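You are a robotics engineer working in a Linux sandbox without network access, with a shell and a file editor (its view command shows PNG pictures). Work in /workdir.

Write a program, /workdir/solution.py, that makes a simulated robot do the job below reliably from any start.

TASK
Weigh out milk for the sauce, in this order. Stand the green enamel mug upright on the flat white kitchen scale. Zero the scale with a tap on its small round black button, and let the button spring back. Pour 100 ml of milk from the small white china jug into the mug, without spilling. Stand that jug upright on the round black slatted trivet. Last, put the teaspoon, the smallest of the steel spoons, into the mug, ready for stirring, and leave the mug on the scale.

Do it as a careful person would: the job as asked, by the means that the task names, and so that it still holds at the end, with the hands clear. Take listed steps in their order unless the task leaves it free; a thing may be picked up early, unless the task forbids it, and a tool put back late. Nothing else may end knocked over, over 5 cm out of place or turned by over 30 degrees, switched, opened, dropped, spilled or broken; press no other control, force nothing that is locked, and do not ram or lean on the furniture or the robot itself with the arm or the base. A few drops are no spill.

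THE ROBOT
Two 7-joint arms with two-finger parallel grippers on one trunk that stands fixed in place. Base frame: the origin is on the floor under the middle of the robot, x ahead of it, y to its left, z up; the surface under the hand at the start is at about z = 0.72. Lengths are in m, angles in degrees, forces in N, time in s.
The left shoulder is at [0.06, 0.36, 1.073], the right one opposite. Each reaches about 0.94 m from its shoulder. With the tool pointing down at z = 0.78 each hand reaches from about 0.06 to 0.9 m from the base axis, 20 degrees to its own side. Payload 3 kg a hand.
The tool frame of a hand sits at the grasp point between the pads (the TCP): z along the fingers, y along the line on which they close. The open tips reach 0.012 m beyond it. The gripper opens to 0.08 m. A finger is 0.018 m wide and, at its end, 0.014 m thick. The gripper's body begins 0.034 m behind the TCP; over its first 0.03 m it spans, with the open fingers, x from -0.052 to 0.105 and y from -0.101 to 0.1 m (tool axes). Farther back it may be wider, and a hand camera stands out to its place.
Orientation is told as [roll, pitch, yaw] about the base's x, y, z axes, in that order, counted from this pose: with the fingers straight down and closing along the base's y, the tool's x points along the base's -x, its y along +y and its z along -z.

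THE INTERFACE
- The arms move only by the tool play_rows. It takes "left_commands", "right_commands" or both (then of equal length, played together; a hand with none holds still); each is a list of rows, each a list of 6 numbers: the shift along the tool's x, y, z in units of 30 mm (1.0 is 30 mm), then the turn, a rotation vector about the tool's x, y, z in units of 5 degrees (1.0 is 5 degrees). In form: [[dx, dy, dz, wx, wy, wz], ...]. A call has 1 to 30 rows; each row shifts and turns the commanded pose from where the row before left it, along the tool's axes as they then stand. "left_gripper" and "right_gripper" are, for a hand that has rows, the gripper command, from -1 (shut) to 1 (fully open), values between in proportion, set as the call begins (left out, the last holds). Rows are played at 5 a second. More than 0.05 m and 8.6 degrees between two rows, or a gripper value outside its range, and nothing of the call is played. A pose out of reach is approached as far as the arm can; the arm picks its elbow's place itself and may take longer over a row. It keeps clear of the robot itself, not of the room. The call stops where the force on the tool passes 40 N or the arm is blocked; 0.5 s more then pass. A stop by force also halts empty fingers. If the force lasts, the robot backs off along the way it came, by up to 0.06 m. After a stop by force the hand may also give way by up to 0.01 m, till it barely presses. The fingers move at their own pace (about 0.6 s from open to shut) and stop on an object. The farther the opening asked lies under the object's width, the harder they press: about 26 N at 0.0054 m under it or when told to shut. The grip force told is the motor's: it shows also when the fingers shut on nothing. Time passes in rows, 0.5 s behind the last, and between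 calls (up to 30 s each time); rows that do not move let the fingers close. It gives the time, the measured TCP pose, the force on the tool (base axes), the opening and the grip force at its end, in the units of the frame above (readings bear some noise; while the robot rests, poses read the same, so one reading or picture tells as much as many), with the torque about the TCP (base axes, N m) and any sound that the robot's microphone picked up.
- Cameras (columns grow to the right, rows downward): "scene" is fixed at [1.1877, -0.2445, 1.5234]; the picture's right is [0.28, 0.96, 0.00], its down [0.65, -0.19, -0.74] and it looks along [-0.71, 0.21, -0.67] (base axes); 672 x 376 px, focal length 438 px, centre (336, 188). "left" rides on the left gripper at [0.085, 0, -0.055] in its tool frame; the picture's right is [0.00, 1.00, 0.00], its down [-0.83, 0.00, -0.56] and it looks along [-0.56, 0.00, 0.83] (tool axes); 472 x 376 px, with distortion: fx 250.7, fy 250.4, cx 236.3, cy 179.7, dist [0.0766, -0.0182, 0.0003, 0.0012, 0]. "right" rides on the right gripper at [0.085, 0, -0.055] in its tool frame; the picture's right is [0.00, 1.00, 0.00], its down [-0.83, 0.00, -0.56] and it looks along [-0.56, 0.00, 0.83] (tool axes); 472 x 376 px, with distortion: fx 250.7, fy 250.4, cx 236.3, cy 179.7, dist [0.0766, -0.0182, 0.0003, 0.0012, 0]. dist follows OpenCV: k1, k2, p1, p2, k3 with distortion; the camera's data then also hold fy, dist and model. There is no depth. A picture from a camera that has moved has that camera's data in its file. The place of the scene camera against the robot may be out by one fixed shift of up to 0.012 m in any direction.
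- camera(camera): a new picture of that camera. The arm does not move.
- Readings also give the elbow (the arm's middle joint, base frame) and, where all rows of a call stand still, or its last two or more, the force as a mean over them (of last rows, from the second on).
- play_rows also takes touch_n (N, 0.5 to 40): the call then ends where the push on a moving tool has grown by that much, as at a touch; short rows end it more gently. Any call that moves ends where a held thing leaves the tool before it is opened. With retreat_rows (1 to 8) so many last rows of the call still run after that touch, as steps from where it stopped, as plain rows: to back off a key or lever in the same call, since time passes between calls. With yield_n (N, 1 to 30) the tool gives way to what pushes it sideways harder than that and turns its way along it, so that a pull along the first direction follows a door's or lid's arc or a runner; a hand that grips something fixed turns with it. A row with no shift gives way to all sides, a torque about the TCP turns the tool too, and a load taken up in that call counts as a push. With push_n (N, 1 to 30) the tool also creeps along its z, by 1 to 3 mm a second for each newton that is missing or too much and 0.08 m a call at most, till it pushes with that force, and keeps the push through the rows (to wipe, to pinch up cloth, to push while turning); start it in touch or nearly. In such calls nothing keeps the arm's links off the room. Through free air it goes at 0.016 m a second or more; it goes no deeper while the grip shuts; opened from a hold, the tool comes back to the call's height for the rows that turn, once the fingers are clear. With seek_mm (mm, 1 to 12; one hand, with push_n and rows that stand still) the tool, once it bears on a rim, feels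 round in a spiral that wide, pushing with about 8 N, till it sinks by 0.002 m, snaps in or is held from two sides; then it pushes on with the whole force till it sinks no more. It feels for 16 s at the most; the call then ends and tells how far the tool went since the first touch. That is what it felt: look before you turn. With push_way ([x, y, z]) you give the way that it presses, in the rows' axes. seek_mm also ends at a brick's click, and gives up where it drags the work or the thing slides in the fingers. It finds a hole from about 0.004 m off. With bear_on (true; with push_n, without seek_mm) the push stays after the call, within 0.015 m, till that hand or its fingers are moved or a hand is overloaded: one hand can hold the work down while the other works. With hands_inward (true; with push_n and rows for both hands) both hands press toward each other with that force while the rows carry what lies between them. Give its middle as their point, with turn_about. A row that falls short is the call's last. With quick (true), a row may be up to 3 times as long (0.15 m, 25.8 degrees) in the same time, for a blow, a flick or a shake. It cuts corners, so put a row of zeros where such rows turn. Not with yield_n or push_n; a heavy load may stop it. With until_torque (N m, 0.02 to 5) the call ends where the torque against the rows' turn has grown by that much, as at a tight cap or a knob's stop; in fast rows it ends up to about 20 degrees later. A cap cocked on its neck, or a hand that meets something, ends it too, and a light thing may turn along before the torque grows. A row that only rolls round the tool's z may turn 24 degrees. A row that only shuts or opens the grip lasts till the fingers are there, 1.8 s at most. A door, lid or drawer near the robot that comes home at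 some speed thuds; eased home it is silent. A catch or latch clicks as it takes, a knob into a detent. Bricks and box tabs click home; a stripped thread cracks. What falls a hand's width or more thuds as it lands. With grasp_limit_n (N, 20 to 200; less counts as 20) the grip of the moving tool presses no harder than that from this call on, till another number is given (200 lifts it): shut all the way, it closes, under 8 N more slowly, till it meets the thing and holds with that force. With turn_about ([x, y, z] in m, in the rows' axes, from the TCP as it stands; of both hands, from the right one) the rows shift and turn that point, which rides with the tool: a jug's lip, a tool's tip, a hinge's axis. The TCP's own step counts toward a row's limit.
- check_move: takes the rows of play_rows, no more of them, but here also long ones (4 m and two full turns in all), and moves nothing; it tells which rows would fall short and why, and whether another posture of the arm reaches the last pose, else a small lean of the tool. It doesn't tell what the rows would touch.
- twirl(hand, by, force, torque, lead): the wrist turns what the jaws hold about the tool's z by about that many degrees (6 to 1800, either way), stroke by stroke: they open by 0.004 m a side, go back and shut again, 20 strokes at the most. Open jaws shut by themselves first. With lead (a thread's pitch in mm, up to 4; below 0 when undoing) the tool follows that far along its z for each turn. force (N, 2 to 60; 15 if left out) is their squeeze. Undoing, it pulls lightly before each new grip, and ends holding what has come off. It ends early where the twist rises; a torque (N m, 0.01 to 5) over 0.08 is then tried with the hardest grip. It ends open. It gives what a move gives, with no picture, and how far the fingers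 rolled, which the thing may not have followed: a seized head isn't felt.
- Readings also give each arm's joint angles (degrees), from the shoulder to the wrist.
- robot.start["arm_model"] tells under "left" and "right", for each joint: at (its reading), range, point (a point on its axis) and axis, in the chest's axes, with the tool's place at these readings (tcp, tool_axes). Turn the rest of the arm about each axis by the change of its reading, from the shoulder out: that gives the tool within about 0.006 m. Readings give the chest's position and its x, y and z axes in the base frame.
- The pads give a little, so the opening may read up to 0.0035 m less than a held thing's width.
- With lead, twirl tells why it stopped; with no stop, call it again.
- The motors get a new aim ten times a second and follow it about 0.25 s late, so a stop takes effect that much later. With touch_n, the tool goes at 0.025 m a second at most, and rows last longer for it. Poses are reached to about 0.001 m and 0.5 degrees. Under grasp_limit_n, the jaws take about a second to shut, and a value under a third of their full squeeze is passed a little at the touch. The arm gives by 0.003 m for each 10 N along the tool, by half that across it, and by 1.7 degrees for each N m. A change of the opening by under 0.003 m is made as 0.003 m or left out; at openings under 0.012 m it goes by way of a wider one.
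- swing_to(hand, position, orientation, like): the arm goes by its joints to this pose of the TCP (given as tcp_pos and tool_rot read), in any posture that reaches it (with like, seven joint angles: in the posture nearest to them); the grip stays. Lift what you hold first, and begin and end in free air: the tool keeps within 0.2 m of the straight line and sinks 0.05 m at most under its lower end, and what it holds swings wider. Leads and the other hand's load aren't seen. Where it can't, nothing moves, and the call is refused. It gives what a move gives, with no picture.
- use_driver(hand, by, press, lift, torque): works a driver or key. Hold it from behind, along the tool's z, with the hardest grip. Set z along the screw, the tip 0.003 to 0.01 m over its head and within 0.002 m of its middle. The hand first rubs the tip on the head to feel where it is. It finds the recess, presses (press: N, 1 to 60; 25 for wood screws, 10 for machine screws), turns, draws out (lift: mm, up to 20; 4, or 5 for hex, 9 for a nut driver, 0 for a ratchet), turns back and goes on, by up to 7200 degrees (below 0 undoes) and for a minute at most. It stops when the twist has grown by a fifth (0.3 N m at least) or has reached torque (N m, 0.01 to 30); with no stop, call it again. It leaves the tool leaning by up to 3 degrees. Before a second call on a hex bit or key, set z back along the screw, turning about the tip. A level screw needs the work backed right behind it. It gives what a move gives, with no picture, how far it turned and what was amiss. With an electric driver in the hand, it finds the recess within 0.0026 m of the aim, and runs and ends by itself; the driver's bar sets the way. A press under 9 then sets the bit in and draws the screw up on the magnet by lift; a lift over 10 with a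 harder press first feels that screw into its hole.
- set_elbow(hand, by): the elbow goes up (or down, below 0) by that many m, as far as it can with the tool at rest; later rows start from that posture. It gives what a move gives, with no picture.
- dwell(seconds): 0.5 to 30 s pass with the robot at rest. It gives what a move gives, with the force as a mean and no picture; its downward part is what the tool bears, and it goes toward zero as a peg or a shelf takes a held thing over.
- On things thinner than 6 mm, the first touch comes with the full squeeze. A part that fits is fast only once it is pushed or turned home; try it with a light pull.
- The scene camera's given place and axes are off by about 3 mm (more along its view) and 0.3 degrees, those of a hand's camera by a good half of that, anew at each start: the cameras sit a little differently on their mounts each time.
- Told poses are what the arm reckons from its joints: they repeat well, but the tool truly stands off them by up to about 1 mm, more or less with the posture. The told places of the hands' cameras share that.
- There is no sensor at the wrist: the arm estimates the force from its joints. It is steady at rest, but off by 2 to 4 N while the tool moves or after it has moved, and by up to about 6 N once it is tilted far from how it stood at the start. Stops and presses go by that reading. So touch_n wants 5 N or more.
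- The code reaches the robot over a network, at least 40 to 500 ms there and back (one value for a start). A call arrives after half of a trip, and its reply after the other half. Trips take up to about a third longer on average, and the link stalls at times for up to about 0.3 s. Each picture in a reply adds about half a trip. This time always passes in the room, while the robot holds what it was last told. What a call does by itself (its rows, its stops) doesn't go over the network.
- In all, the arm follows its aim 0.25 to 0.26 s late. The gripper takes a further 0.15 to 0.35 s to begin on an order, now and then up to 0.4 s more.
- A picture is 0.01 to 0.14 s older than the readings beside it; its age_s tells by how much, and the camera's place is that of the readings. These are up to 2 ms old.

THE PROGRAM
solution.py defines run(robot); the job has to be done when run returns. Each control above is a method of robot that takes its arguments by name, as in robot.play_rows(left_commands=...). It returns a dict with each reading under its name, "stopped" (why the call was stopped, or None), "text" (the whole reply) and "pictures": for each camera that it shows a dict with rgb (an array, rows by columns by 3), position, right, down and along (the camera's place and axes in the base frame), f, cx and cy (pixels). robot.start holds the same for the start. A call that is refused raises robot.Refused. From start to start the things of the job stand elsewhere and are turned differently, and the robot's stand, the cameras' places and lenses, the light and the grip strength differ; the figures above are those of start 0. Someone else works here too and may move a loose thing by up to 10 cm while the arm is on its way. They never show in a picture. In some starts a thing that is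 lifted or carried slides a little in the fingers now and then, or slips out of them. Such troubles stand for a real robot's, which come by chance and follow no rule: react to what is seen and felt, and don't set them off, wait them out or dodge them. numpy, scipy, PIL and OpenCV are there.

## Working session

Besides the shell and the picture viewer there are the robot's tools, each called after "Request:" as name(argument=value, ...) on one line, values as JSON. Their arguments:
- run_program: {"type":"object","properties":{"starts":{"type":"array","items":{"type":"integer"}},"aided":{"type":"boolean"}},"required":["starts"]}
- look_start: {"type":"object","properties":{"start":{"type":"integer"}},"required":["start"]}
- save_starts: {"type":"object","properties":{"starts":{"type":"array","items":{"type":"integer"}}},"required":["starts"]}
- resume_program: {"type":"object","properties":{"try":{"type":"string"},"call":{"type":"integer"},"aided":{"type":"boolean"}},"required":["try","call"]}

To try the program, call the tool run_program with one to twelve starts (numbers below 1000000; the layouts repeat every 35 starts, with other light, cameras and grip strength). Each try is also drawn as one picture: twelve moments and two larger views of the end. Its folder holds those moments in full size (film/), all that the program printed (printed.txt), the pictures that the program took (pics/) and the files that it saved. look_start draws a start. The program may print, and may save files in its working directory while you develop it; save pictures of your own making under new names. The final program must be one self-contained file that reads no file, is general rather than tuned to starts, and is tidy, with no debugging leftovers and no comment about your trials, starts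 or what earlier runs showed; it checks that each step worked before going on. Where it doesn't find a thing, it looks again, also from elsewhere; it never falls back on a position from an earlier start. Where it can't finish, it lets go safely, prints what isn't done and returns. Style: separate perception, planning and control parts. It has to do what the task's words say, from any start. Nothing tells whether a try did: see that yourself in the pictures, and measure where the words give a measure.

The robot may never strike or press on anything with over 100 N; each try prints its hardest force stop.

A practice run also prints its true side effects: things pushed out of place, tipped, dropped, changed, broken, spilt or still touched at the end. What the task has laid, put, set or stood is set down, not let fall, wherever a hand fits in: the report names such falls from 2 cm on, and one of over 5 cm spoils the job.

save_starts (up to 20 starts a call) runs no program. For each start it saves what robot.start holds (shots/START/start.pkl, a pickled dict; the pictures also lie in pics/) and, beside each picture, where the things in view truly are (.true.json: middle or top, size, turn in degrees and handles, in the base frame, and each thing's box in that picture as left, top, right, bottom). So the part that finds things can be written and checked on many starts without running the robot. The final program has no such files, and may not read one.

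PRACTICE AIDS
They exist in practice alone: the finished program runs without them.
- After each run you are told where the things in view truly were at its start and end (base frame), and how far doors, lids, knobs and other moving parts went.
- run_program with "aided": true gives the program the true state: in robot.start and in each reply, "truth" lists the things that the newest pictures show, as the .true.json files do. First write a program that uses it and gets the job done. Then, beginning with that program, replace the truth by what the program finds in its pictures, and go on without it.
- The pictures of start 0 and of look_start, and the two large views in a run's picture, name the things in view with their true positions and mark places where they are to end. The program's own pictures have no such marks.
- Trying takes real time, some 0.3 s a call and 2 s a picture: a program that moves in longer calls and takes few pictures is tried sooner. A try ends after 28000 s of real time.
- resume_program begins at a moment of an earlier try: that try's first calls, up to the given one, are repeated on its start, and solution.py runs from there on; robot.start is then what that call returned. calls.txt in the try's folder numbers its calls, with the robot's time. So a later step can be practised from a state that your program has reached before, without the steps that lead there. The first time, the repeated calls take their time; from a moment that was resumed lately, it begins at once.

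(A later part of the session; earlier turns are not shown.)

View /workdir/view/a.png

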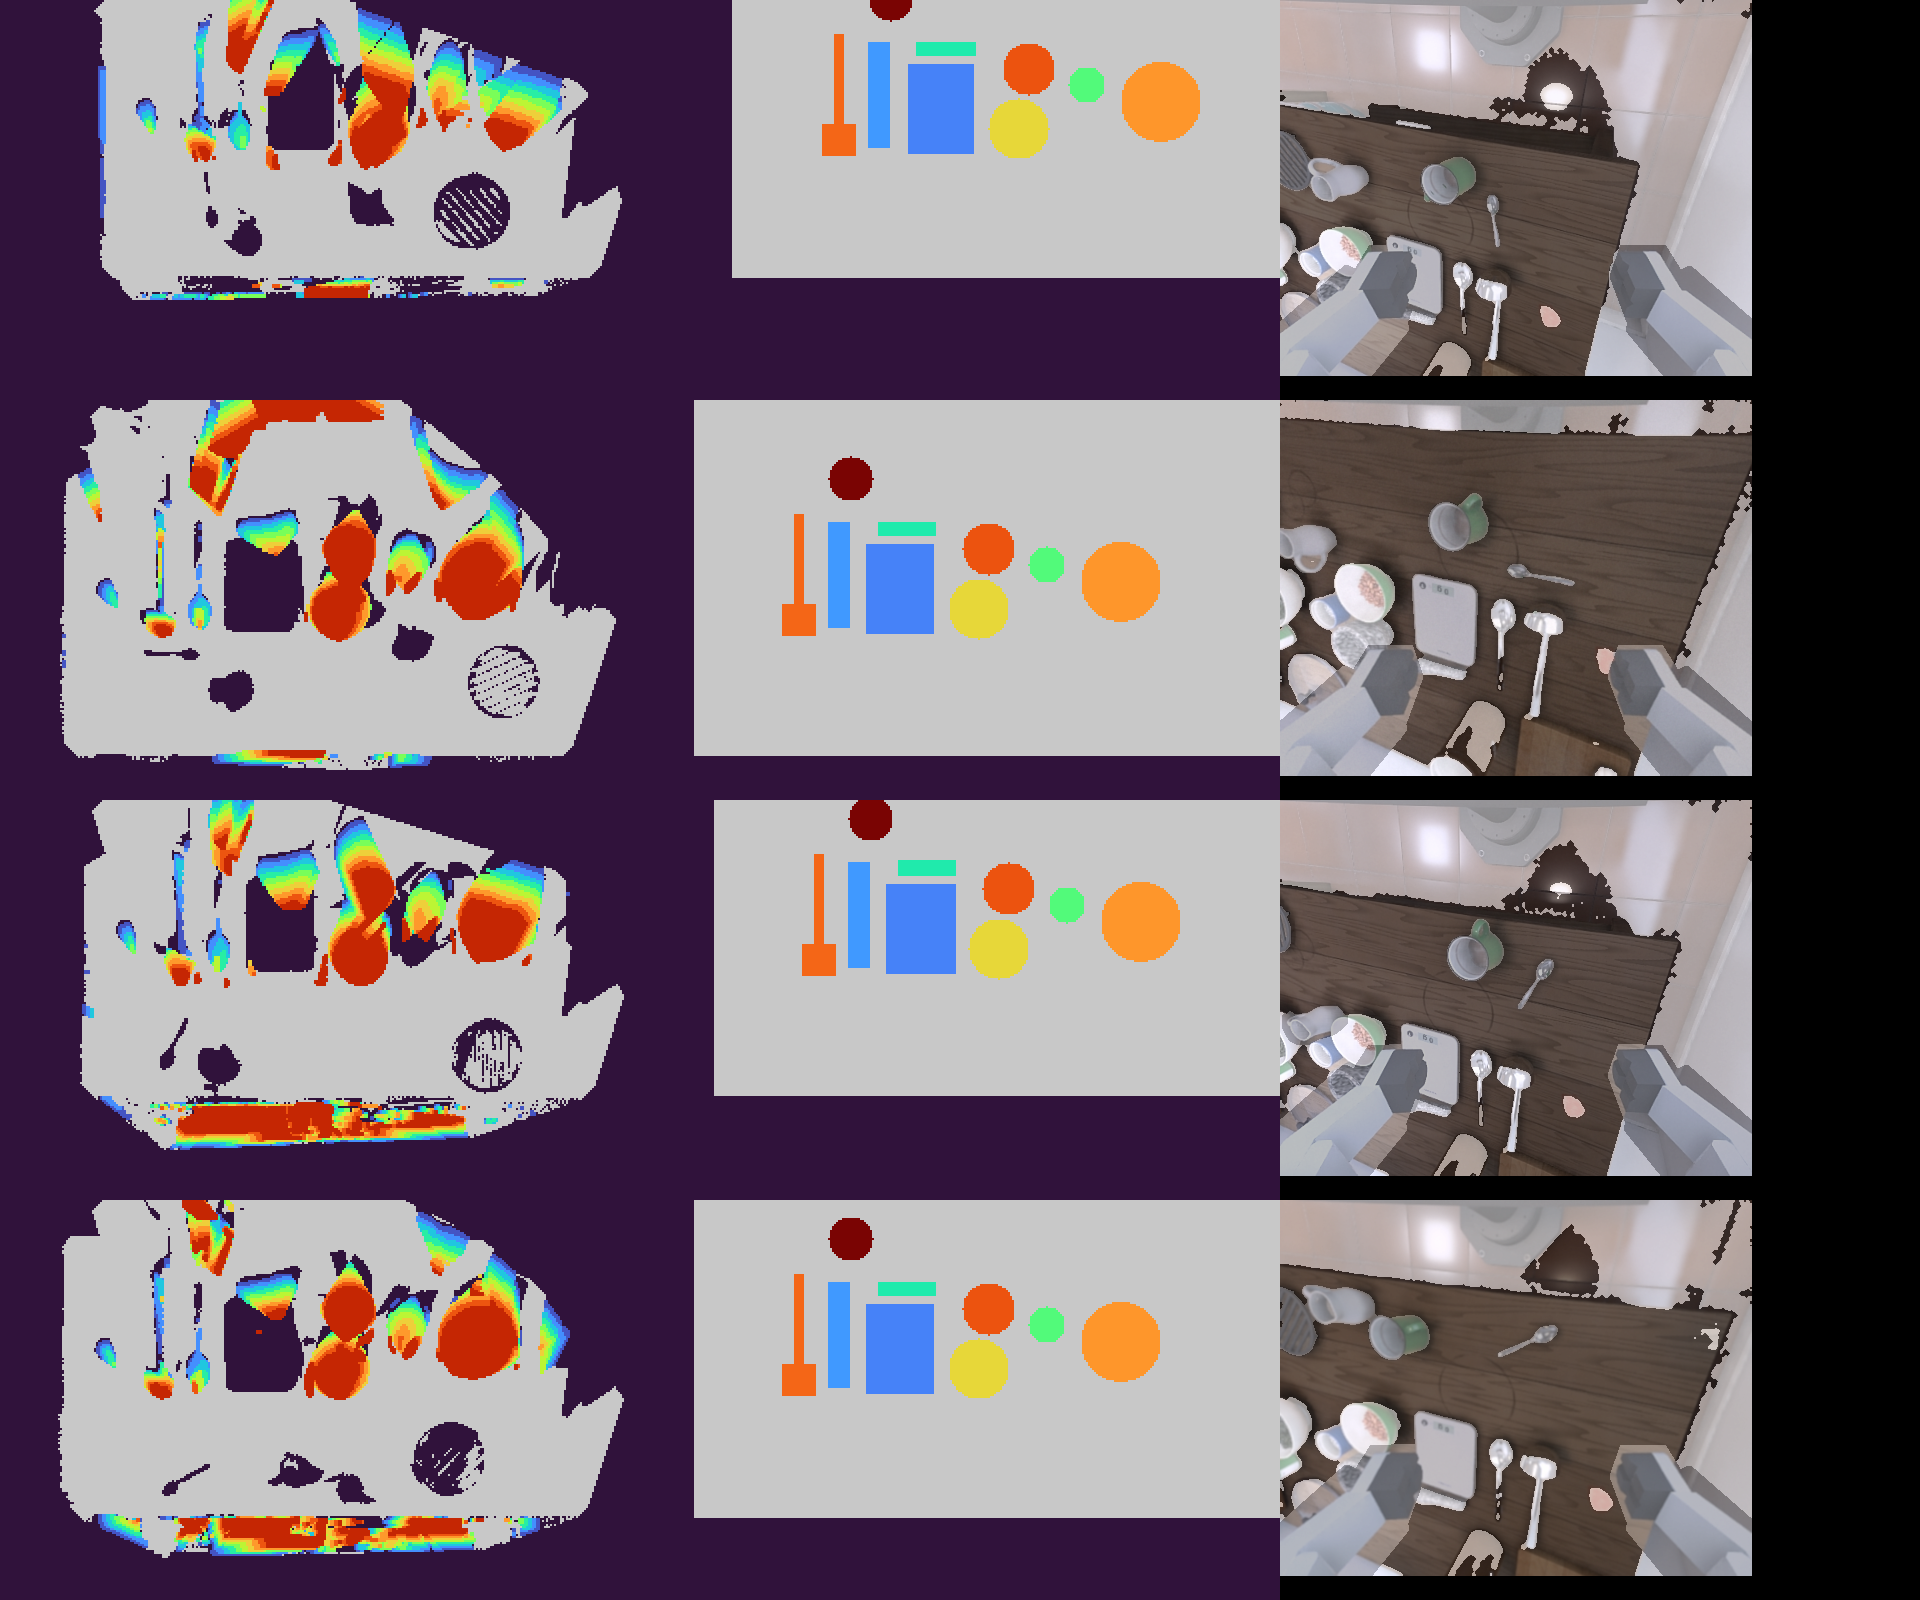

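```bash
cd /workdir; ls -la . src dev; wc -l src/*; cat src/a_head.py
```

```text
.:
total 72
drwxr-xr-x  9 agent agent  4096 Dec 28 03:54 .
drwxr-xr-x 22 root  root   4096 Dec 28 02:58 ..
drwxr-xr-x  2 agent agent  4096 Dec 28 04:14 dev
drwxr-xr-x  2 agent agent  4096 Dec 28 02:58 pics
drwxr-xr-x 16 agent agent  4096 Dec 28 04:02 runs
drwxr-xr-x 42 agent agent  4096 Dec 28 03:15 shots
-rw-r--r--  1 agent agent 35152 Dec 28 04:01 solution.py
drwxr-xr-x  2 agent agent  4096 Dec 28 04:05 src
drwxr-xr-x  3 agent agent  4096 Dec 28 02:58 start0
drwxr-xr-x  2 agent agent  4096 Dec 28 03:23 view

dev:
total 104
drwxr-xr-x 2 agent agent 4096 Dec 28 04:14 .
drwxr-xr-x 9 agent agent 4096 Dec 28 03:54 ..
-rw-r--r-- 1 agent agent 1475 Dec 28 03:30 am.py
-rw-r--r-- 1 agent agent 3402 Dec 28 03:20 base.py
-rw-r--r-- 1 agent agent  466 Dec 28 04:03 data.py
-rw-r--r-- 1 agent agent 2048 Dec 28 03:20 e1.py
-rw-r--r-- 1 agent agent 3700 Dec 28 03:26 e2.py
-rw-r--r-- 1 agent agent 2310 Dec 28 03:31 e3.py
-rw-r--r-- 1 agent agent 1691 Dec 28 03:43 e4.py
-rw-r--r-- 1 agent agent 5077 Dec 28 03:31 kin.py
-rw-r--r-- 1 agent agent  429 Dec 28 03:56 lib.py
-rw-r--r-- 1 agent agent 1613 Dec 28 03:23 pk.py
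-rw-r--r-- 1 agent agent  992 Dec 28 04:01 s1.py
-rw-r--r-- 1 agent agent  872 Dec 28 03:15 sheet.py
-rw-r--r-- 1 agent agent 1257 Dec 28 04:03 t_col.py
-rw-r--r-- 1 agent agent  757 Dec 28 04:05 t_ov.py
-rw-r--r-- 1 agent agent 1931 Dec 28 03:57 t_plan.py
-rw-r--r-- 1 agent agent  820 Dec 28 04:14 t_rel.py
-rw-r--r-- 1 agent agent  903 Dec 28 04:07 t_search.py
-rw-r--r-- 1 agent agent 1505 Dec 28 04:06 t_shape.py
-rw-r--r-- 1 agent agent 1740 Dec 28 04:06 t_shape2.py
-rw-r--r-- 1 agent agent  541 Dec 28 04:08 t_show.py
-rw-r--r-- 1 agent agent 1835 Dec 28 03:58 t_sp.py
-rw-r--r-- 1 agent agent  662 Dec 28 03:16 tr.py
-rw-r--r-- 1 agent agent 3417 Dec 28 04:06 truthlib.py

src:
total 64
drwxr-xr-x 2 agent agent  4096 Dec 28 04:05 .
drwxr-xr-x 9 agent agent  4096 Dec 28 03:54 ..
-rw-r--r-- 1 agent agent  7242 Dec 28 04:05 a_head.py
-rw-r--r-- 1 agent agent 14903 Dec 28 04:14 b1_see.py
-rw-r--r-- 1 agent agent  3667 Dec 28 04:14 b2_relief.py
-rw-r--r-- 1 agent agent 20961 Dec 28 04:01 c_plan.py
-rw-r--r-- 1 agent agent  3875 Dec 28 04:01 d1_rig.py
  181 src/a_head.py
  243 src/b1_see.py
   71 src/b2_relief.py
  386 src/c_plan.py
   91 src/d1_rig.py
  972 total
"""Weigh out milk: mug onto the scale, tare, pour 100 ml, jug onto the trivet, teaspoon into the mug.

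A pose is [x, y, z, roll, pitch, yaw] in the base frame, in metres and degrees. A thing's frame
sits in the middle of its foot with z up; x points to the mug's handle, the jug's spout, the
spoon's bowl and away from the scale's display. The hand's frame sits at the TCP with z toward
the wrist and the camera on its -x side.
"""
from collections import namedtuple
from itertools import product

import cv2
import numpy as np
from scipy import ndimage
from scipy.interpolate import CubicSpline
from scipy.spatial import cKDTree
from scipy.spatial.transform import Rotation

# ======================================================================================
# Dimensions and geometry
# ======================================================================================

SIDES = ("left", "right")
TABLE = 0.72
MILK_GRAMS = 103  # 100 ml at 1.03 g/ml

MUG_WALL, MUG_RIM, MUG_HEIGHT, MUG_FLOOR = 0.040, 0.043, 0.080, 0.003
MUG_HANDLE = [(0.040, 0.066), (0.052, 0.070), (0.064, 0.067), (0.072, 0.057), (0.073, 0.047),
              (0.067, 0.035), (0.054, 0.026), (0.040, 0.023)]
JUG_PROFILE = [(0.028, 0.0), (0.0335, 0.016), (0.0375, 0.035), (0.0355, 0.052), (0.031, 0.070),
               (0.0295, 0.080), (0.030, 0.090), (0.031, 0.100)]
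JUG_HANDLE = [(-0.030, 0.083), (-0.044, 0.087), (-0.058, 0.083), (-0.068, 0.074), (-0.071, 0.063),
              (-0.066, 0.048), (-0.053, 0.034), (-0.037, 0.029)]
JUG_LIP = np.array([0.040, 0.0, 0.100])
# Along the spoon: x, half width, height.
SPOON_PROFILE = np.array([
    (-0.070, 0.0030, 0.001), (-0.066, 0.0045, 0.001), (-0.045, 0.0040, 0.003), (-0.010, 0.0028, 0.009),
    (0.015, 0.0022, 0.013), (0.023, 0.0030, 0.012), (0.028, 0.0085, 0.012), (0.036, 0.0128, 0.012),
    (0.046, 0.0143, 0.012), (0.056, 0.0128, 0.012), (0.064, 0.0090, 0.012), (0.070, 0.0020, 0.012)])
SCALE_HALF, SCALE_CORNER, SCALE_HEIGHT = (0.110, 0.085), 0.018, 0.018
SCALE_PAN = np.array([0.018, 0.0, SCALE_HEIGHT])
SCALE_BUTTON = np.array([-0.086, -0.055, SCALE_HEIGHT + 0.003])
SCALE_DISPLAY = np.array([-0.086, 0.0, SCALE_HEIGHT])
DISPLAY_HALF = (0.012, 0.030)
TRIVET_RADIUS, TRIVET_HEIGHT = 0.090, 0.018

TOOL_AXES = np.diag([-1.0, 1.0, -1.0])  # the robot's tool axes in the hand's frame
CAMERA_PLACE = np.array([-0.085, 0.0, 0.055])
CAMERA_SLANT = 34.2
FINGER_REACH = 0.012
FULL_OPENING = 0.08
UP = np.array([0.0, 0.0, 1.0])


class Unfinished(Exception):
    """A step cannot be completed."""


def make_pose(position, roll=0.0, pitch=0.0, yaw=0.0):
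    return np.array([*position, roll, pitch, yaw], float)


def axes(pose):
    """Rotation matrices of one pose or of an array of poses."""
    angles = np.radians(np.asarray(pose)[..., 3:])
    (cr, cp, cy), (sr, sp, sy) = np.moveaxis(np.cos(angles), -1, 0), np.moveaxis(np.sin(angles), -1, 0)
    cells = [cy * cp, cy * sp * sr - sy * cr, cy * sp * cr + sy * sr,
             sy * cp, sy * sp * sr + cy * cr, sy * sp * cr - cy * sr,
             -sp, cp * sr, cp * cr]
    return np.stack(cells, -1).reshape(angles.shape[:-1] + (3, 3))


def pose_from(position, matrix):
    angles = [np.arctan2(matrix[2, 1], matrix[2, 2]), -np.arcsin(np.clip(matrix[2, 0], -1, 1)),
              np.arctan2(matrix[1, 0], matrix[0, 0])]
    return np.r_[position, np.degrees(angles)]


def to_world(pose, points):
    return np.asarray(points) @ axes(pose).T + pose[:3]


def compose(outer, inner):
    return pose_from(to_world(outer, inner[:3]), axes(outer) @ axes(inner))


def invert(pose):
    back = axes(pose).T
    return pose_from(-back @ pose[:3], back)


def raised(pose, by):
    return pose + [0, 0, by, 0, 0, 0]


def at_height(pose, z):
    return raised(pose, z - pose[2])


def wrap(angle):
    return (angle + 180.0) % 360.0 - 180.0


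def heading(angle):
    angle = np.radians(angle)
    return np.stack([np.cos(angle), np.sin(angle), np.zeros_like(angle)], -1)


def bearing(vector):
    return np.degrees(np.arctan2(vector[1], vector[0]))


def flat_distance(a, b):
    return np.hypot(a[0] - b[0], a[1] - b[1])


def angle_between(a, b):
    """Angle between the orientations of two poses."""
    return np.degrees(np.arccos(np.clip((np.trace(axes(a).T @ axes(b)) - 1) / 2, -1, 1)))


def tilt_of(pose):
    return np.degrees(np.arccos(np.clip(axes(pose)[2, 2], -1, 1)))


def unwrapped(poses):
    """The poses as an array in which each angle follows the one before it the short way."""
    path = np.array(poses, float)
    path[1:, 3:] = path[0, 3:] + np.cumsum(wrap(np.diff(path[:, 3:], axis=0)), axis=0)
    return path


def ring(radius, z, count=36):
    return radius * heading(np.arange(count) * 360.0 / count) + z * UP


def box_points(xs, ys, zs, spacing=0.008):
    """Points that cover the sides and the underside of a box."""
    ticks = [np.linspace(a, b, int(np.ceil(abs(b - a) / spacing)) + 1) for a, b in (xs, ys, zs)]
    points = np.array(list(product(*ticks)))
    return points[np.isin(points[:, 0], xs) | np.isin(points[:, 1], ys) | (points[:, 2] == zs[0])]


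def finger_points(opening):
    inner = opening / 2
    one = np.vstack([box_points((-0.009, 0.009), (inner, inner + 0.014), (-FINGER_REACH, 0.012)),
                     box_points((-0.011, 0.011), (inner + 0.002, inner + 0.026), (0.016, 0.035))])
    return np.vstack([one, one * [1, -1, 1]])


def jug_ring(radius, z, count=36):
    """A level section of the jug's outside, drawn out to the spout near the top."""
    angles = wrap(np.arange(count) * 360.0 / count)
    spout = (JUG_LIP[0] - JUG_PROFILE[-1][0]) * np.clip((z - 0.078) / 0.022, 0, 1)
    return (radius + spout * np.exp(-(np.abs(angles) / 24.0) ** 1.6))[:, None] * heading(angles) + z * UP


def handle_points(curve, half_width):
    return np.array([(x, y, z) for x, z in curve for y in (-half_width, half_width)])


HAND_BODY = np.vstack([box_points((-0.031, 0.031), (-0.103, 0.103), (0.035, 0.105), 0.012),
                       box_points((0.031, 0.052), (-0.021, 0.021), (0.043, 0.081)),
                       box_points((-0.106, -0.068), (-0.016, 0.016), (0.036, 0.082), 0.012),
                       box_points((-0.068, -0.031), (-0.006, 0.006), (0.062, 0.095), 0.012),
                       ring(0.05, 0.14, 12), ring(0.055, 0.2, 12)])
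# The solid parts of each thing that is carried, as points in its own frame.
SOLIDS = {
    "mug": np.vstack([ring(MUG_WALL, 0), ring(MUG_RIM, MUG_HEIGHT), handle_points(MUG_HANDLE, 0.008)]),
    "jug": np.vstack([jug_ring(np.interp(z, *np.array(JUG_PROFILE).T[::-1]), z, 24)
                      for z in np.linspace(0, 0.1, 15)] + [handle_points(JUG_HANDLE, 0.008)]),
    "spoon": np.vstack([SPOON_PROFILE * [1, side, 1] for side in (-1, 1)] + [[0.046, 0, 0]]),
}

# Discs (x, radius, height) that cover each thing, seen from above.
FOOTPRINTS = {
    "mug": [(0, MUG_RIM, MUG_HEIGHT), (0.050, 0.012, 0.074), (0.066, 0.012, 0.07)],
    "jug": [(0, 0.039, 0.1), (-0.046, 0.012, 0.092), (-0.064, 0.012, 0.087)],
    "spoon": [(x, 0.008, 0.012) for x in np.arange(-0.065, 0.03, 0.01)] + [(0.048, 0.02, 0.014)],
    "scale": [(x, SCALE_HALF[1] + 0.005, SCALE_HEIGHT) for x in (-0.035, 0, 0.035)],
    "trivet": [(0, TRIVET_RADIUS, TRIVET_HEIGHT)],
}
```

```bash
cd /workdir; cat src/b1_see.py
```

```text
# ======================================================================================
# Perception
# ======================================================================================

class View:
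    """A picture from a hand's camera, with the geometry to look up points of the room in it."""

    def __init__(self, picture, hand, opening):
        self.origin = np.array(picture["position"], float)
        self.axes = np.array([picture[name] for name in ("right", "down", "along")], float)
        self.focal = np.array([picture["f"], picture.get("fy", picture["f"])], float)
        self.centre = np.array([picture["cx"], picture["cy"]], float) - 0.5
        self.lens = [float(k) for k in picture.get("dist", np.zeros(5))]
        self.rgb = np.asarray(picture["rgb"], np.float32)
        red, green, blue = np.moveaxis(np.log(cv2.GaussianBlur(self.rgb, (0, 0), 0.6) + 6), 2, 0)
        shown = np.ones(red.shape, np.float32)
        for side, piece in product((1, -1), FINGER_PIECES):
            corners = self.project(to_world(hand, (piece + [0, opening / 2, 0]) * [1, side, 1]))
            cv2.fillConvexPoly(shown, cv2.convexHull(corners.round().astype(np.int32)), 0)
        # Coolness, greenness and lightness; their differences do not depend on the light's colour.
        self.tones = np.dstack([blue - red, green - (red + blue) / 2, (red + green + blue) / 3,
                                cv2.erode(shown, np.ones((5, 5)))])
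        self.wood = self._find_wood()

    def _find_wood(self):
        """Mask of the bare table top, which is the warmest of the tones that cover much of it."""
        tones = self.sample(self.tones, Relief.places[60:150:2, 40:260:2] + TABLE * UP).reshape(-1, 4)
        tones = tones if tones[:, 3].sum() > 600 else self.tones[::4, ::4].reshape(-1, 4)
        tones = tones[tones[:, 3] > 0.999]
        typical = np.median(tones[np.abs(tones[:, 0] - np.percentile(tones[:, 0], 30)) < 0.07], axis=0)
        cool, green, light, _ = np.moveaxis(cv2.GaussianBlur(self.tones, (0, 0), 0.7) - typical, 2, 0)
        return ((cool > -0.24) & (cool < 0.14) & (np.abs(green) < 0.07) & (light > -0.9)).astype(np.float32)

    def project(self, points):
        local = ((points - self.origin) @ self.axes.T).astype(np.float32)
        x, y = np.moveaxis(np.clip(local[..., :2] / np.maximum(local[..., 2:], 1e-3), -1.3, 1.3), -1, 0)
        k1, k2, p1, p2, k3 = self.lens
        rr = x * x + y * y
        gain = 1 + rr * (k1 + rr * (k2 + rr * k3)) + 2 * (p1 * y + p2 * x)
        return (np.stack([x * gain + p2 * rr, y * gain + p1 * rr], -1) * self.focal + self.centre).astype(np.float32)

    def sample(self, image, points):
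        """The image's values at a two-dimensional array of points; zero outside the picture."""
        return cv2.remap(image, self.project(points), None, cv2.INTER_LINEAR)

    def verdicts(self, things):
        """For each pixel: -1 for bare table, 1 for clutter, 0 for the fingers and the known things."""
        other = ndimage.binary_opening(self.wood < 0.5, np.ones((2, 2)))
        verdict = np.where(ndimage.binary_fill_holes(ndimage.binary_closing(other, iterations=2)) | other, 1.0, -1.0)
        known = np.zeros(verdict.shape, np.uint8)
        for kind, pose in things.items():
            for outline in OUTLINES[kind]:
                for piece in self.project(to_world(pose, outline.pieces)):
                    cv2.fillConvexPoly(known, cv2.convexHull(piece.round().astype(np.int32)), 1)
        verdict[(cv2.dilate(known, np.ones((9, 9))) > 0) & (verdict > 0)] = 0
        return (verdict * (self.tones[..., 3] > 0.5)).astype(np.float32)

    def pixel_size(self, point):
        return np.linalg.norm(point[:3] - self.origin) / self.focal[0]

    def outline(self, pieces, spacing):
        """Points on the outline of a union of convex pieces, and the outward directions there."""
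        local = (pieces - self.origin) @ self.axes.T
        depth = np.maximum(local[..., 2], 0.01)
        flat = np.clip(local[..., :2] / depth[..., None], -3, 3)
        low, high = np.clip([flat.min((0, 1)), flat.max((0, 1))], -1.1, 1.1)
        zoom = 400 / max((high - low).max(), 0.01)
        canvas = np.zeros((408, 408), np.uint8)
        for piece in ((flat - low) * zoom + 4) * 16:
            cv2.fillConvexPoly(canvas, cv2.convexHull(piece.astype(np.int32)), 1, shift=4)
        step = max(2, int(spacing / depth.mean() * zoom))
        found = [np.zeros((0, 4))]
        for chain in cv2.findContours(canvas, cv2.RETR_LIST, cv2.CHAIN_APPROX_NONE)[0]:
            chain = chain[:, 0]
            along = (np.roll(chain, -4, 0) - np.roll(chain, 4, 0))[::step]
            if len(chain) > 30:
                found.append(np.c_[(chain[::step] - 4) / zoom + low, -along[:, 1], along[:, 0]])
        found = np.vstack(found)
        nearest = cKDTree(flat.reshape(-1, 2)).query(found[:, :2])[1]
        points = np.c_[found[:, :2], np.ones(len(found))] * depth.reshape(-1, 1)[nearest]
        outward = found[:, 2:] / np.maximum(np.linalg.norm(found[:, 2:], axis=1, keepdims=True), 1e-6)
        return points @ self.axes + self.origin, outward @ self.axes[:2]


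def joined(sections):
    """Convex pieces that link each section of a shape to the next."""
    return np.array([np.vstack(pair) for pair in zip(sections, sections[1:])])


def strap(curve, half_width, half_thickness):
    """Pieces of a handle that follows a curve in the x-z plane."""
    curve = np.array(curve)
    knots = np.arange(len(curve))
    path = CubicSpline(knots, curve)(np.linspace(0, knots[-1], 2 * len(curve)))
    blob = np.array([(x, y, z) for x, z in half_thickness * ring(1, 0, 12)[:, :2] for y in (-half_width, half_width, 0)])
    return joined([blob + [x, 0, z] for x, z in path])


def slab(half, corner, low, high):
    arcs = ring(1, 0, 36) @ axes(make_pose((0, 0, 0), yaw=5)).T
    rim = corner * arcs + np.sign(arcs) * [half[0] - corner, half[1] - corner, 0]
    rim = np.vstack([np.linspace(a, b, 6, endpoint=False) for a, b in zip(rim, np.roll(rim, -1, 0))])
    return joined([rim + low * UP, rim + high * UP])


def hoop(radius, z, thickness):
    section = thickness * ring(1, 0, 12)[:, [0, 2, 1]] + [radius, 0, z]
    return joined([to_world(make_pose((0, 0, 0), yaw=yaw), section) for yaw in range(0, 361, 10)])


FINGER_PIECES = [np.array(list(product((-0.009, 0.009), (0, 0.015), (-0.011, 0.012)))),
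                 np.array([(x, y, z) for x in (-0.012, 0.012)
                           for y, z in ((0, 0.008), (0.017, 0), (0.031, 0.035), (0.033, 0.07), (0.003, 0.07))])]

# How tones rise from outside an outline to inside it: weights of coolness, greenness, lightness.
PALE, DARK, GREEN, ENAMEL, STEEL, SHADED, GLASS = np.array(
    [(4, 0, 1.5), (1, 0, -4), (1, 7, -0.8), (3, -10, 1.5), (6, 0, 0), (0, 0, -6), (5, 10, -4)], float)

# An outline is that of some convex pieces, with the tone step across it, how deep inside that tone
# is probed, and its share of the score. A beacon has pairs of points in and around a thing that
# serve from any side, about the point at x, and place it to within the slack.
Outline = namedtuple("Outline", "pieces tone depth share")
Beacon = namedtuple("Beacon", "x inside outside tone slack")
OUTLINES = {
    "mug": [Outline(np.vstack([joined([ring(MUG_WALL - 0.003, 0), ring(MUG_WALL, 0.006), ring(MUG_WALL, 0.04),
                                       ring(MUG_WALL, MUG_HEIGHT - 0.004), ring(MUG_RIM + 0.001, MUG_HEIGHT - 0.001)]),
                               strap(MUG_HANDLE, 0.006, 0.0012)]), GREEN, 0.003, 0.45),
            Outline(hoop(MUG_RIM, MUG_HEIGHT - 0.0007, 0.0014), DARK, 0.0014, 0.25),
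            Outline(ring(MUG_RIM - 0.0014, MUG_HEIGHT)[None], ENAMEL, 0.008, 0.3)],
    "jug": [Outline(np.vstack([joined([jug_ring(radius, z) for radius, z in JUG_PROFILE]),
                               strap(JUG_HANDLE, 0.006, 0.0045)]), PALE, 0.004, 0.85),
            Outline(jug_ring(JUG_PROFILE[-1][0] - 0.003, 0.1)[None], SHADED, 0.002, 0.15)],
    "spoon": [Outline(joined([ring(1, 0, 8)[:, [2, 0, 1]] * [0, half, 0.001] + [x, 0, z] for x, half, z in part]),
                      STEEL, 0.002, 0.5) for part in (SPOON_PROFILE[:6], SPOON_PROFILE[5:])],
    "scale": [Outline(slab(SCALE_HALF, SCALE_CORNER, 0.004, SCALE_HEIGHT), PALE, 0.012, 0.76),
              Outline((SCALE_BUTTON + ring(0.009, -0.0005))[None], DARK, 0.002, 0.12),
              Outline(SCALE_DISPLAY + slab(DISPLAY_HALF, 0.001, 0, 0), GLASS, 0.002, 0.12)],
    "trivet": [Outline(joined([ring(TRIVET_RADIUS, z, 72) for z in (TRIVET_HEIGHT - 0.006, TRIVET_HEIGHT)]),
                       DARK, 0.006, 1.0)],
}
BEACONS = {
    "mug": Beacon(0, np.vstack([ring(0.037, 0.008, 12), ring(0.04, 0.04, 12), ring(0.034, MUG_HEIGHT, 12)]),
                  np.vstack([ring(0.062, z, 12) for z in (0.0, 0.04, 0.085)]), np.array([3.0, 6.0, -0.5]), 0.02),
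    "jug": Beacon(0, np.vstack([ring(0.026, z, 10) for z in (0.02, 0.05, 0.09)]),
                  np.vstack([ring(0.056, z, 10) for z in (0.0, 0.05, 0.11)]), PALE, 0.018),
    "spoon": Beacon(0.046, np.vstack([ring(0.004, 0.01, 8), ring(0.009, 0.01, 16)]), ring(0.029, 0.005, 24),
                    STEEL, 0.01),
    "scale": Beacon(0, np.vstack([ring(0.035, 0.018, 8), ring(0.072, 0.018, 16)]), ring(0.135, 0.0, 24), PALE, 0.036),
    "trivet": Beacon(0, ring(0.084, 0.016, 24), ring(0.105, 0.0, 24), DARK, 0.015),
}
Sighting = namedtuple("Sighting", "score pose")


def contrast(view, inside, outside, weights):
    """For each row of point pairs: summed agreement with the expected tone steps, and pairs seen."""
    inner, outer = view.sample(view.tones, inside), view.sample(view.tones, outside)
    seen = np.minimum(inner[..., 3], outer[..., 3]) > 0.999
    return (np.tanh((inner - outer)[..., :3] @ weights) * seen).sum(-1), seen.sum(-1)


def outline_scores(kind, views, pose, reach, frame=None, shifts=np.zeros((1, 6))):
    """How well the thing's outlines lie on edges, for each shift of its pose within the frame."""
    frame = pose if frame is None else frame
    turns = axes(frame) @ axes(shifts) @ axes(frame).T
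    pivots = to_world(frame, shifts[:, :3])[:, None]
    score = np.zeros(len(shifts))
    for pieces, weights, depth, share in OUTLINES[kind]:
        agreement, seen, most = 0, 0, 1
        for view in views:
            points, outward = view.outline(to_world(pose, pieces), max(0.002, reach / 2, 2.5 * view.pixel_size(pose)))
            if len(points):
                width = max(reach, 1.2 * view.pixel_size(pose))
                pair = [(points + by * outward - frame[:3]) @ turns.transpose(0, 2, 1) + pivots
                        for by in (-min(width, depth), width)]
                more, count = contrast(view, *pair, weights)
                agreement, seen, most = agreement + more, seen + count, max(most, len(points))
        score += share * agreement / np.maximum(seen, 0.65 * most)
    return score


def fit(kind, views, pose, frame=None, free=(0, 1, 5), span=(0.012, 12.0), rounds=4):
    """Slide and turn a pose, along the free coordinates of a frame, till its outlines fit best."""
    grid = np.array(list(product(np.linspace(-1, 1, 7), repeat=len(free))))
    shifts = np.zeros((len(grid), 6))
    shifts[:, free] = grid * np.repeat(span, 3)[list(free)]
    for stage in range(rounds):
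        pivot = pose if frame is None else frame
        scaled = shifts / 2.2 ** stage
        scores = outline_scores(kind, views, pose, max(0.0012, span[0] / 2.5 / 2 ** stage), pivot, scaled)
        weights = np.exp((scores - scores.max()) / 0.01)
        pose = compose(compose(pivot, weights @ scaled / weights.sum()), compose(invert(pivot), pose))
    return Sighting(outline_scores(kind, views, pose, 0.002)[0], pose)


def beacons(kind, views, foot, centre, half, count):
    """The likeliest places for a thing within a box."""
    beacon = BEACONS[kind]
    xs, ys = (c + np.arange(-h, h, 0.005 if kind == "spoon" else 0.008) for c, h in zip(centre, half))
    places = np.array(list(product(xs, ys, [foot])))
    agreement, seen = np.zeros((2, len(places)))
    for view, part in product(views, np.array_split(np.arange(len(places)), len(places) // 8000 + 1)):
        outside = places[part, None] + beacon.outside
        more, pairs = contrast(view, places[part, None] + beacon.inside, outside, beacon.tone)
        agreement[part] += more * (view.sample(view.wood, outside).mean(1) ** 2 if kind == "spoon" else 1)
        seen[part] += pairs
    scores = (agreement / (seen + 0.3 * len(beacon.inside))).reshape(len(xs), len(ys))
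    peaks = np.flatnonzero((scores == ndimage.maximum_filter(scores, 7)) & (scores > 0.1))
    return places[peaks[np.argsort(-scores.flat[peaks])[:count]]]


def best_turns(kind, views, place, slack, count):
    """The best rough poses of a thing with its beacon near a place, each turned another way."""
    shifts = np.array([make_pose((x, y, 0)) for x, y in product(np.linspace(-slack, slack, 5), repeat=2)])
    poses = [make_pose(place - BEACONS[kind].x * heading(yaw), yaw=yaw)
             for yaw in np.arange(0.0, 360, {"trivet": 360, "spoon": 8}.get(kind, 12))]
    table = np.array([outline_scores(kind, views, pose, slack / 2, pose, shifts) for pose in poses])
    scores = table.max(1)
    scores[scores < ndimage.maximum_filter1d(scores, 5, mode="wrap")] = -1
    return [compose(poses[i], shifts[table[i].argmax()]) for i in np.argsort(-scores)[:count]]


def vetted(kind, views, sighting):
    """Mark down a teaspoon without bare table beyond both its ends: it may be part of a larger spoon."""
    if kind != "spoon":
        return sighting
    beyond = to_world(sighting.pose, [[(end * x, 0, 0.005) for x in (0.078, 0.084, 0.09)] for end in (-1, 1)])
    covered = np.mean([view.sample(view.tones, beyond)[..., 3] * (1 - view.sample(view.wood, beyond)) for view in views], 0)
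    return sighting._replace(score=sighting.score * (1 - 0.5 * covered.mean(1).max()))


def search(kind, views, foot=TABLE, centre=(0.58, 0.0), half=(0.42, 0.66), count=8):
    """The best fit of a thing that stands within a box, turned any way."""
    beacon, rough, sightings = BEACONS[kind], [], [Sighting(0, None)]
    for place in beacons(kind, views, foot, centre, half, count):
        showing = [view for view in views if view.sample(view.tones, place + ring(0.03, 0.02, 6)[None])[..., 3].any()]
        pose = best_turns(kind, showing, place, beacon.slack, 1)[0]
        rough.append((vetted(kind, showing, fit(kind, showing, pose, span=(0.6 * beacon.slack, 9.0), rounds=3)), showing))
    for sighting, showing in sorted(rough, key=lambda pair: -pair[0].score)[:2]:
        for pose in best_turns(kind, showing, to_world(sighting.pose, [beacon.x, 0, 0]), 0.006, 2):
            sightings.append(vetted(kind, showing, fit(kind, showing, pose, span=(0.008, 9.0))))
    return max(sightings, key=lambda sighting: sighting.score)
```

```bash
cd /workdir; cat src/b2_relief.py; cat src/d1_rig.py
```

```text
class Relief:
    """Heights of what stands on the table, and where its top is seen to be bare."""

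    CELL = 0.005
    CORNER = np.array([0.1, -0.8])
    SHAPE = (200, 320)
    places = np.dstack([*(np.indices(SHAPE) * CELL + CORNER[:, None, None]), np.zeros(SHAPE)])

    def __init__(self):
        self.heights = np.full(self.SHAPE, TABLE)
        self.clear = np.zeros(self.SHAPE, bool)

    @classmethod
    def carved(cls, views, things):
        """Heights of the clutter: the space that no view sees bare table through, less the known things."""
        relief, ground = cls(), cls.places + TABLE * UP
        shown = np.array([view.sample(view.tones, ground)[..., 3] > 0.999 for view in views])
        bare = shown & (np.array([view.sample(view.wood, ground) for view in views]) > 0.5)
        relief.clear = bare.sum(0) > 0.4 * shown.sum(0)
        top = np.zeros(cls.SHAPE, np.uint8)
        broad = ndimage.binary_opening(relief.clear, iterations=5)
        parts = ndimage.label(broad)[0]
        largest = np.argwhere(parts == np.bincount(parts[broad]).argmax())
        cv2.fillConvexPoly(top, cv2.convexHull(largest[:, ::-1].astype(np.int32)), 1)
        relief.clear &= top > 0
        verdicts = [view.verdicts(things) for view in views]
        for z in TABLE + np.arange(0.005, 0.1, 0.01):
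            free, filled = np.zeros((2, *cls.SHAPE))
            for view, verdict in zip(views, verdicts):
                points = cls.places + z * UP
                behind = view.origin + (points - view.origin) * (view.origin[2] - TABLE) / (view.origin[2] - z)
                vote = view.sample(verdict, points)
                free += vote < -0.9
                filled += (vote > 0.1) & (top[relief.cells(behind)] > 0)
            relief.heights[(filled > 1 + 3 * free) & (top > 0)] = z + 0.005
        relief.heights = ndimage.grey_opening(relief.heights, 2)
        return relief

    def cells(self, points):
        index = np.round((np.asarray(points)[..., :2] - self.CORNER) / self.CELL).astype(int)
        return tuple(np.moveaxis(np.clip(index, 0, np.array(self.SHAPE) - 1), -1, 0))

    def with_things(self, things):
        """A copy that also holds the given things, with sloping margins around everything."""
        full = Relief()
        full.heights = self.heights.copy()
        for kind, pose in things.items():
            local = (self.places - pose[:3] * [1, 1, 0]) @ axes(make_pose((0, 0, 0), yaw=pose[5]))
            for x, radius, top in FOOTPRINTS[kind]:
                inside = np.hypot(local[..., 0] - x, local[..., 1]) < radius
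                full.heights[inside] = np.maximum(full.heights[inside], pose[2] + top)
        full.clear = self.clear & (full.heights <= self.heights)
        offsets = np.hypot(*(np.indices((9, 9)) - 4)) * self.CELL
        full.heights = ndimage.grey_dilation(full.heights, structure=-4 * np.maximum(0, offsets - 0.003))
        return full

    def gap(self, points):
        """Least height of the points over what is under them."""
        return (points[:, 2] - self.heights[self.cells(points)]).min()

    def highest(self, a, b, half_width):
        """The greatest height near the straight way from a to b."""
        line = a[:2] + np.linspace(0, 1, 25)[:, None] * (b[:2] - a[:2])
        return ndimage.maximum_filter(self.heights, int(2 * half_width / self.CELL))[self.cells(line)].max()

    def free_spots(self, radius):
        """Places on a coarse grid with bare table all around."""
        room = ndimage.distance_transform_edt(ndimage.binary_closing(self.clear, iterations=1)) * self.CELL
        return self.places[::8, ::8][room[::8, ::8] > radius] + TABLE * UP


# ======================================================================================
# Control
# ======================================================================================

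class Rig:
    """The robot's controls in terms of hand poses."""

    ROW_TIME = 0.2
    MAX_ROWS = 30

    def __init__(self, robot):
        self.robot = robot
        self.readings = dict(robot.start)
        self.aims = {side: self.pose(side) for side in SIDES}

    def pose(self, side):
        return np.r_[self.readings[f"{side}_tcp_pos"], self.readings[f"{side}_tool_rot"]]

    def joints(self, side):
        return np.radians(self.readings[f"{side}_joint angles"])

    def width(self, side):
        return self.readings[f"{side}_gripper_width"]

    def time(self):
        return self.readings["t"]

    def _call(self, control, **arguments):
        reply = getattr(self.robot, control)(**arguments)
        self.readings.update(reply)
        return reply

    def picture(self, side):
        return self._call("camera", camera=side)["pictures"][side]

    def wait(self, seconds):
        self._call("dwell", seconds=seconds)

    def swing(self, side, pose, joints):
        """Go by the joints to a pose in the given posture; tell whether the hand got there."""
        try:
            self._call("swing_to", hand=side, position=pose[:3].tolist(), orientation=wrap(pose[3:]).tolist(),
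                       like=np.degrees(joints).tolist())
        except self.robot.Refused:
            return False
        self.aims[side] = self.pose(side)
        return np.linalg.norm(self.aims[side][:3] - pose[:3]) < 0.01

    def set_opening(self, side, opening):
        self._call("play_rows", **{f"{side}_commands": [[0.0] * 6] * 4, f"{side}_gripper": self._order(opening)})
        return self.width(side)

    def move(self, side, *poses, speed=0.2, spin=40.0, opening=None, **guards):
        """Go through the poses, easing into and out of each leg; tell whether it ran to its end."""
        if opening is not None:
            guards[f"{side}_gripper"] = self._order(opening)
        path = unwrapped([self.aims[side], *poses])
        calls = [[]]
        for start, end in zip(path, path[1:]):
            for leg in self._legs(start, end, speed, spin):
                if len(calls[-1]) + len(leg) > self.MAX_ROWS:
                    calls.append([])
                calls[-1] += leg
        return all(self._play(side, steps, guards) for steps in calls)

    def _legs(self, start, end, speed, spin):
        change = end - start
        rows = max(np.linalg.norm(change[:3]) / speed, np.abs(change[3:]).sum() / spin) / self.ROW_TIME
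        parts = max(1, int(np.ceil(rows / (self.MAX_ROWS - 3))))
        count = int(np.ceil(rows / parts)) + (2 if rows > 1.5 else 1)
        pace = np.minimum(np.minimum(np.arange(count), np.arange(count)[::-1]) + 1, 3)
        shares = np.cumsum(pace) / pace.sum()
        return [[start + change * (part + share) / parts for share in shares] for part in range(parts)]

    def _play(self, side, steps, guards):
        rows = []
        for before, after in zip([self.aims[side]] + steps, steps):
            tool = axes(before) @ TOOL_AXES
            turn = Rotation.from_matrix(tool.T @ axes(after) @ TOOL_AXES).as_rotvec(degrees=True)
            rows.append(np.r_[(after[:3] - before[:3]) @ tool / 0.03, turn / 5].tolist())
        stopped = self._call("play_rows", **{f"{side}_commands": rows}, **guards)["stopped"]
        reached = self.pose(side)
        miss, skew = np.linalg.norm(reached[:3] - steps[-1][:3]), angle_between(reached, steps[-1])
        self.aims[side] = reached if stopped or miss > 0.0035 or skew > 1.5 else steps[-1]
        return not stopped and miss < 0.008 and skew < 4

    @staticmethod
    def _order(opening):
        return float(np.clip(2 * opening / FULL_OPENING - 1, -1, 1))
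```

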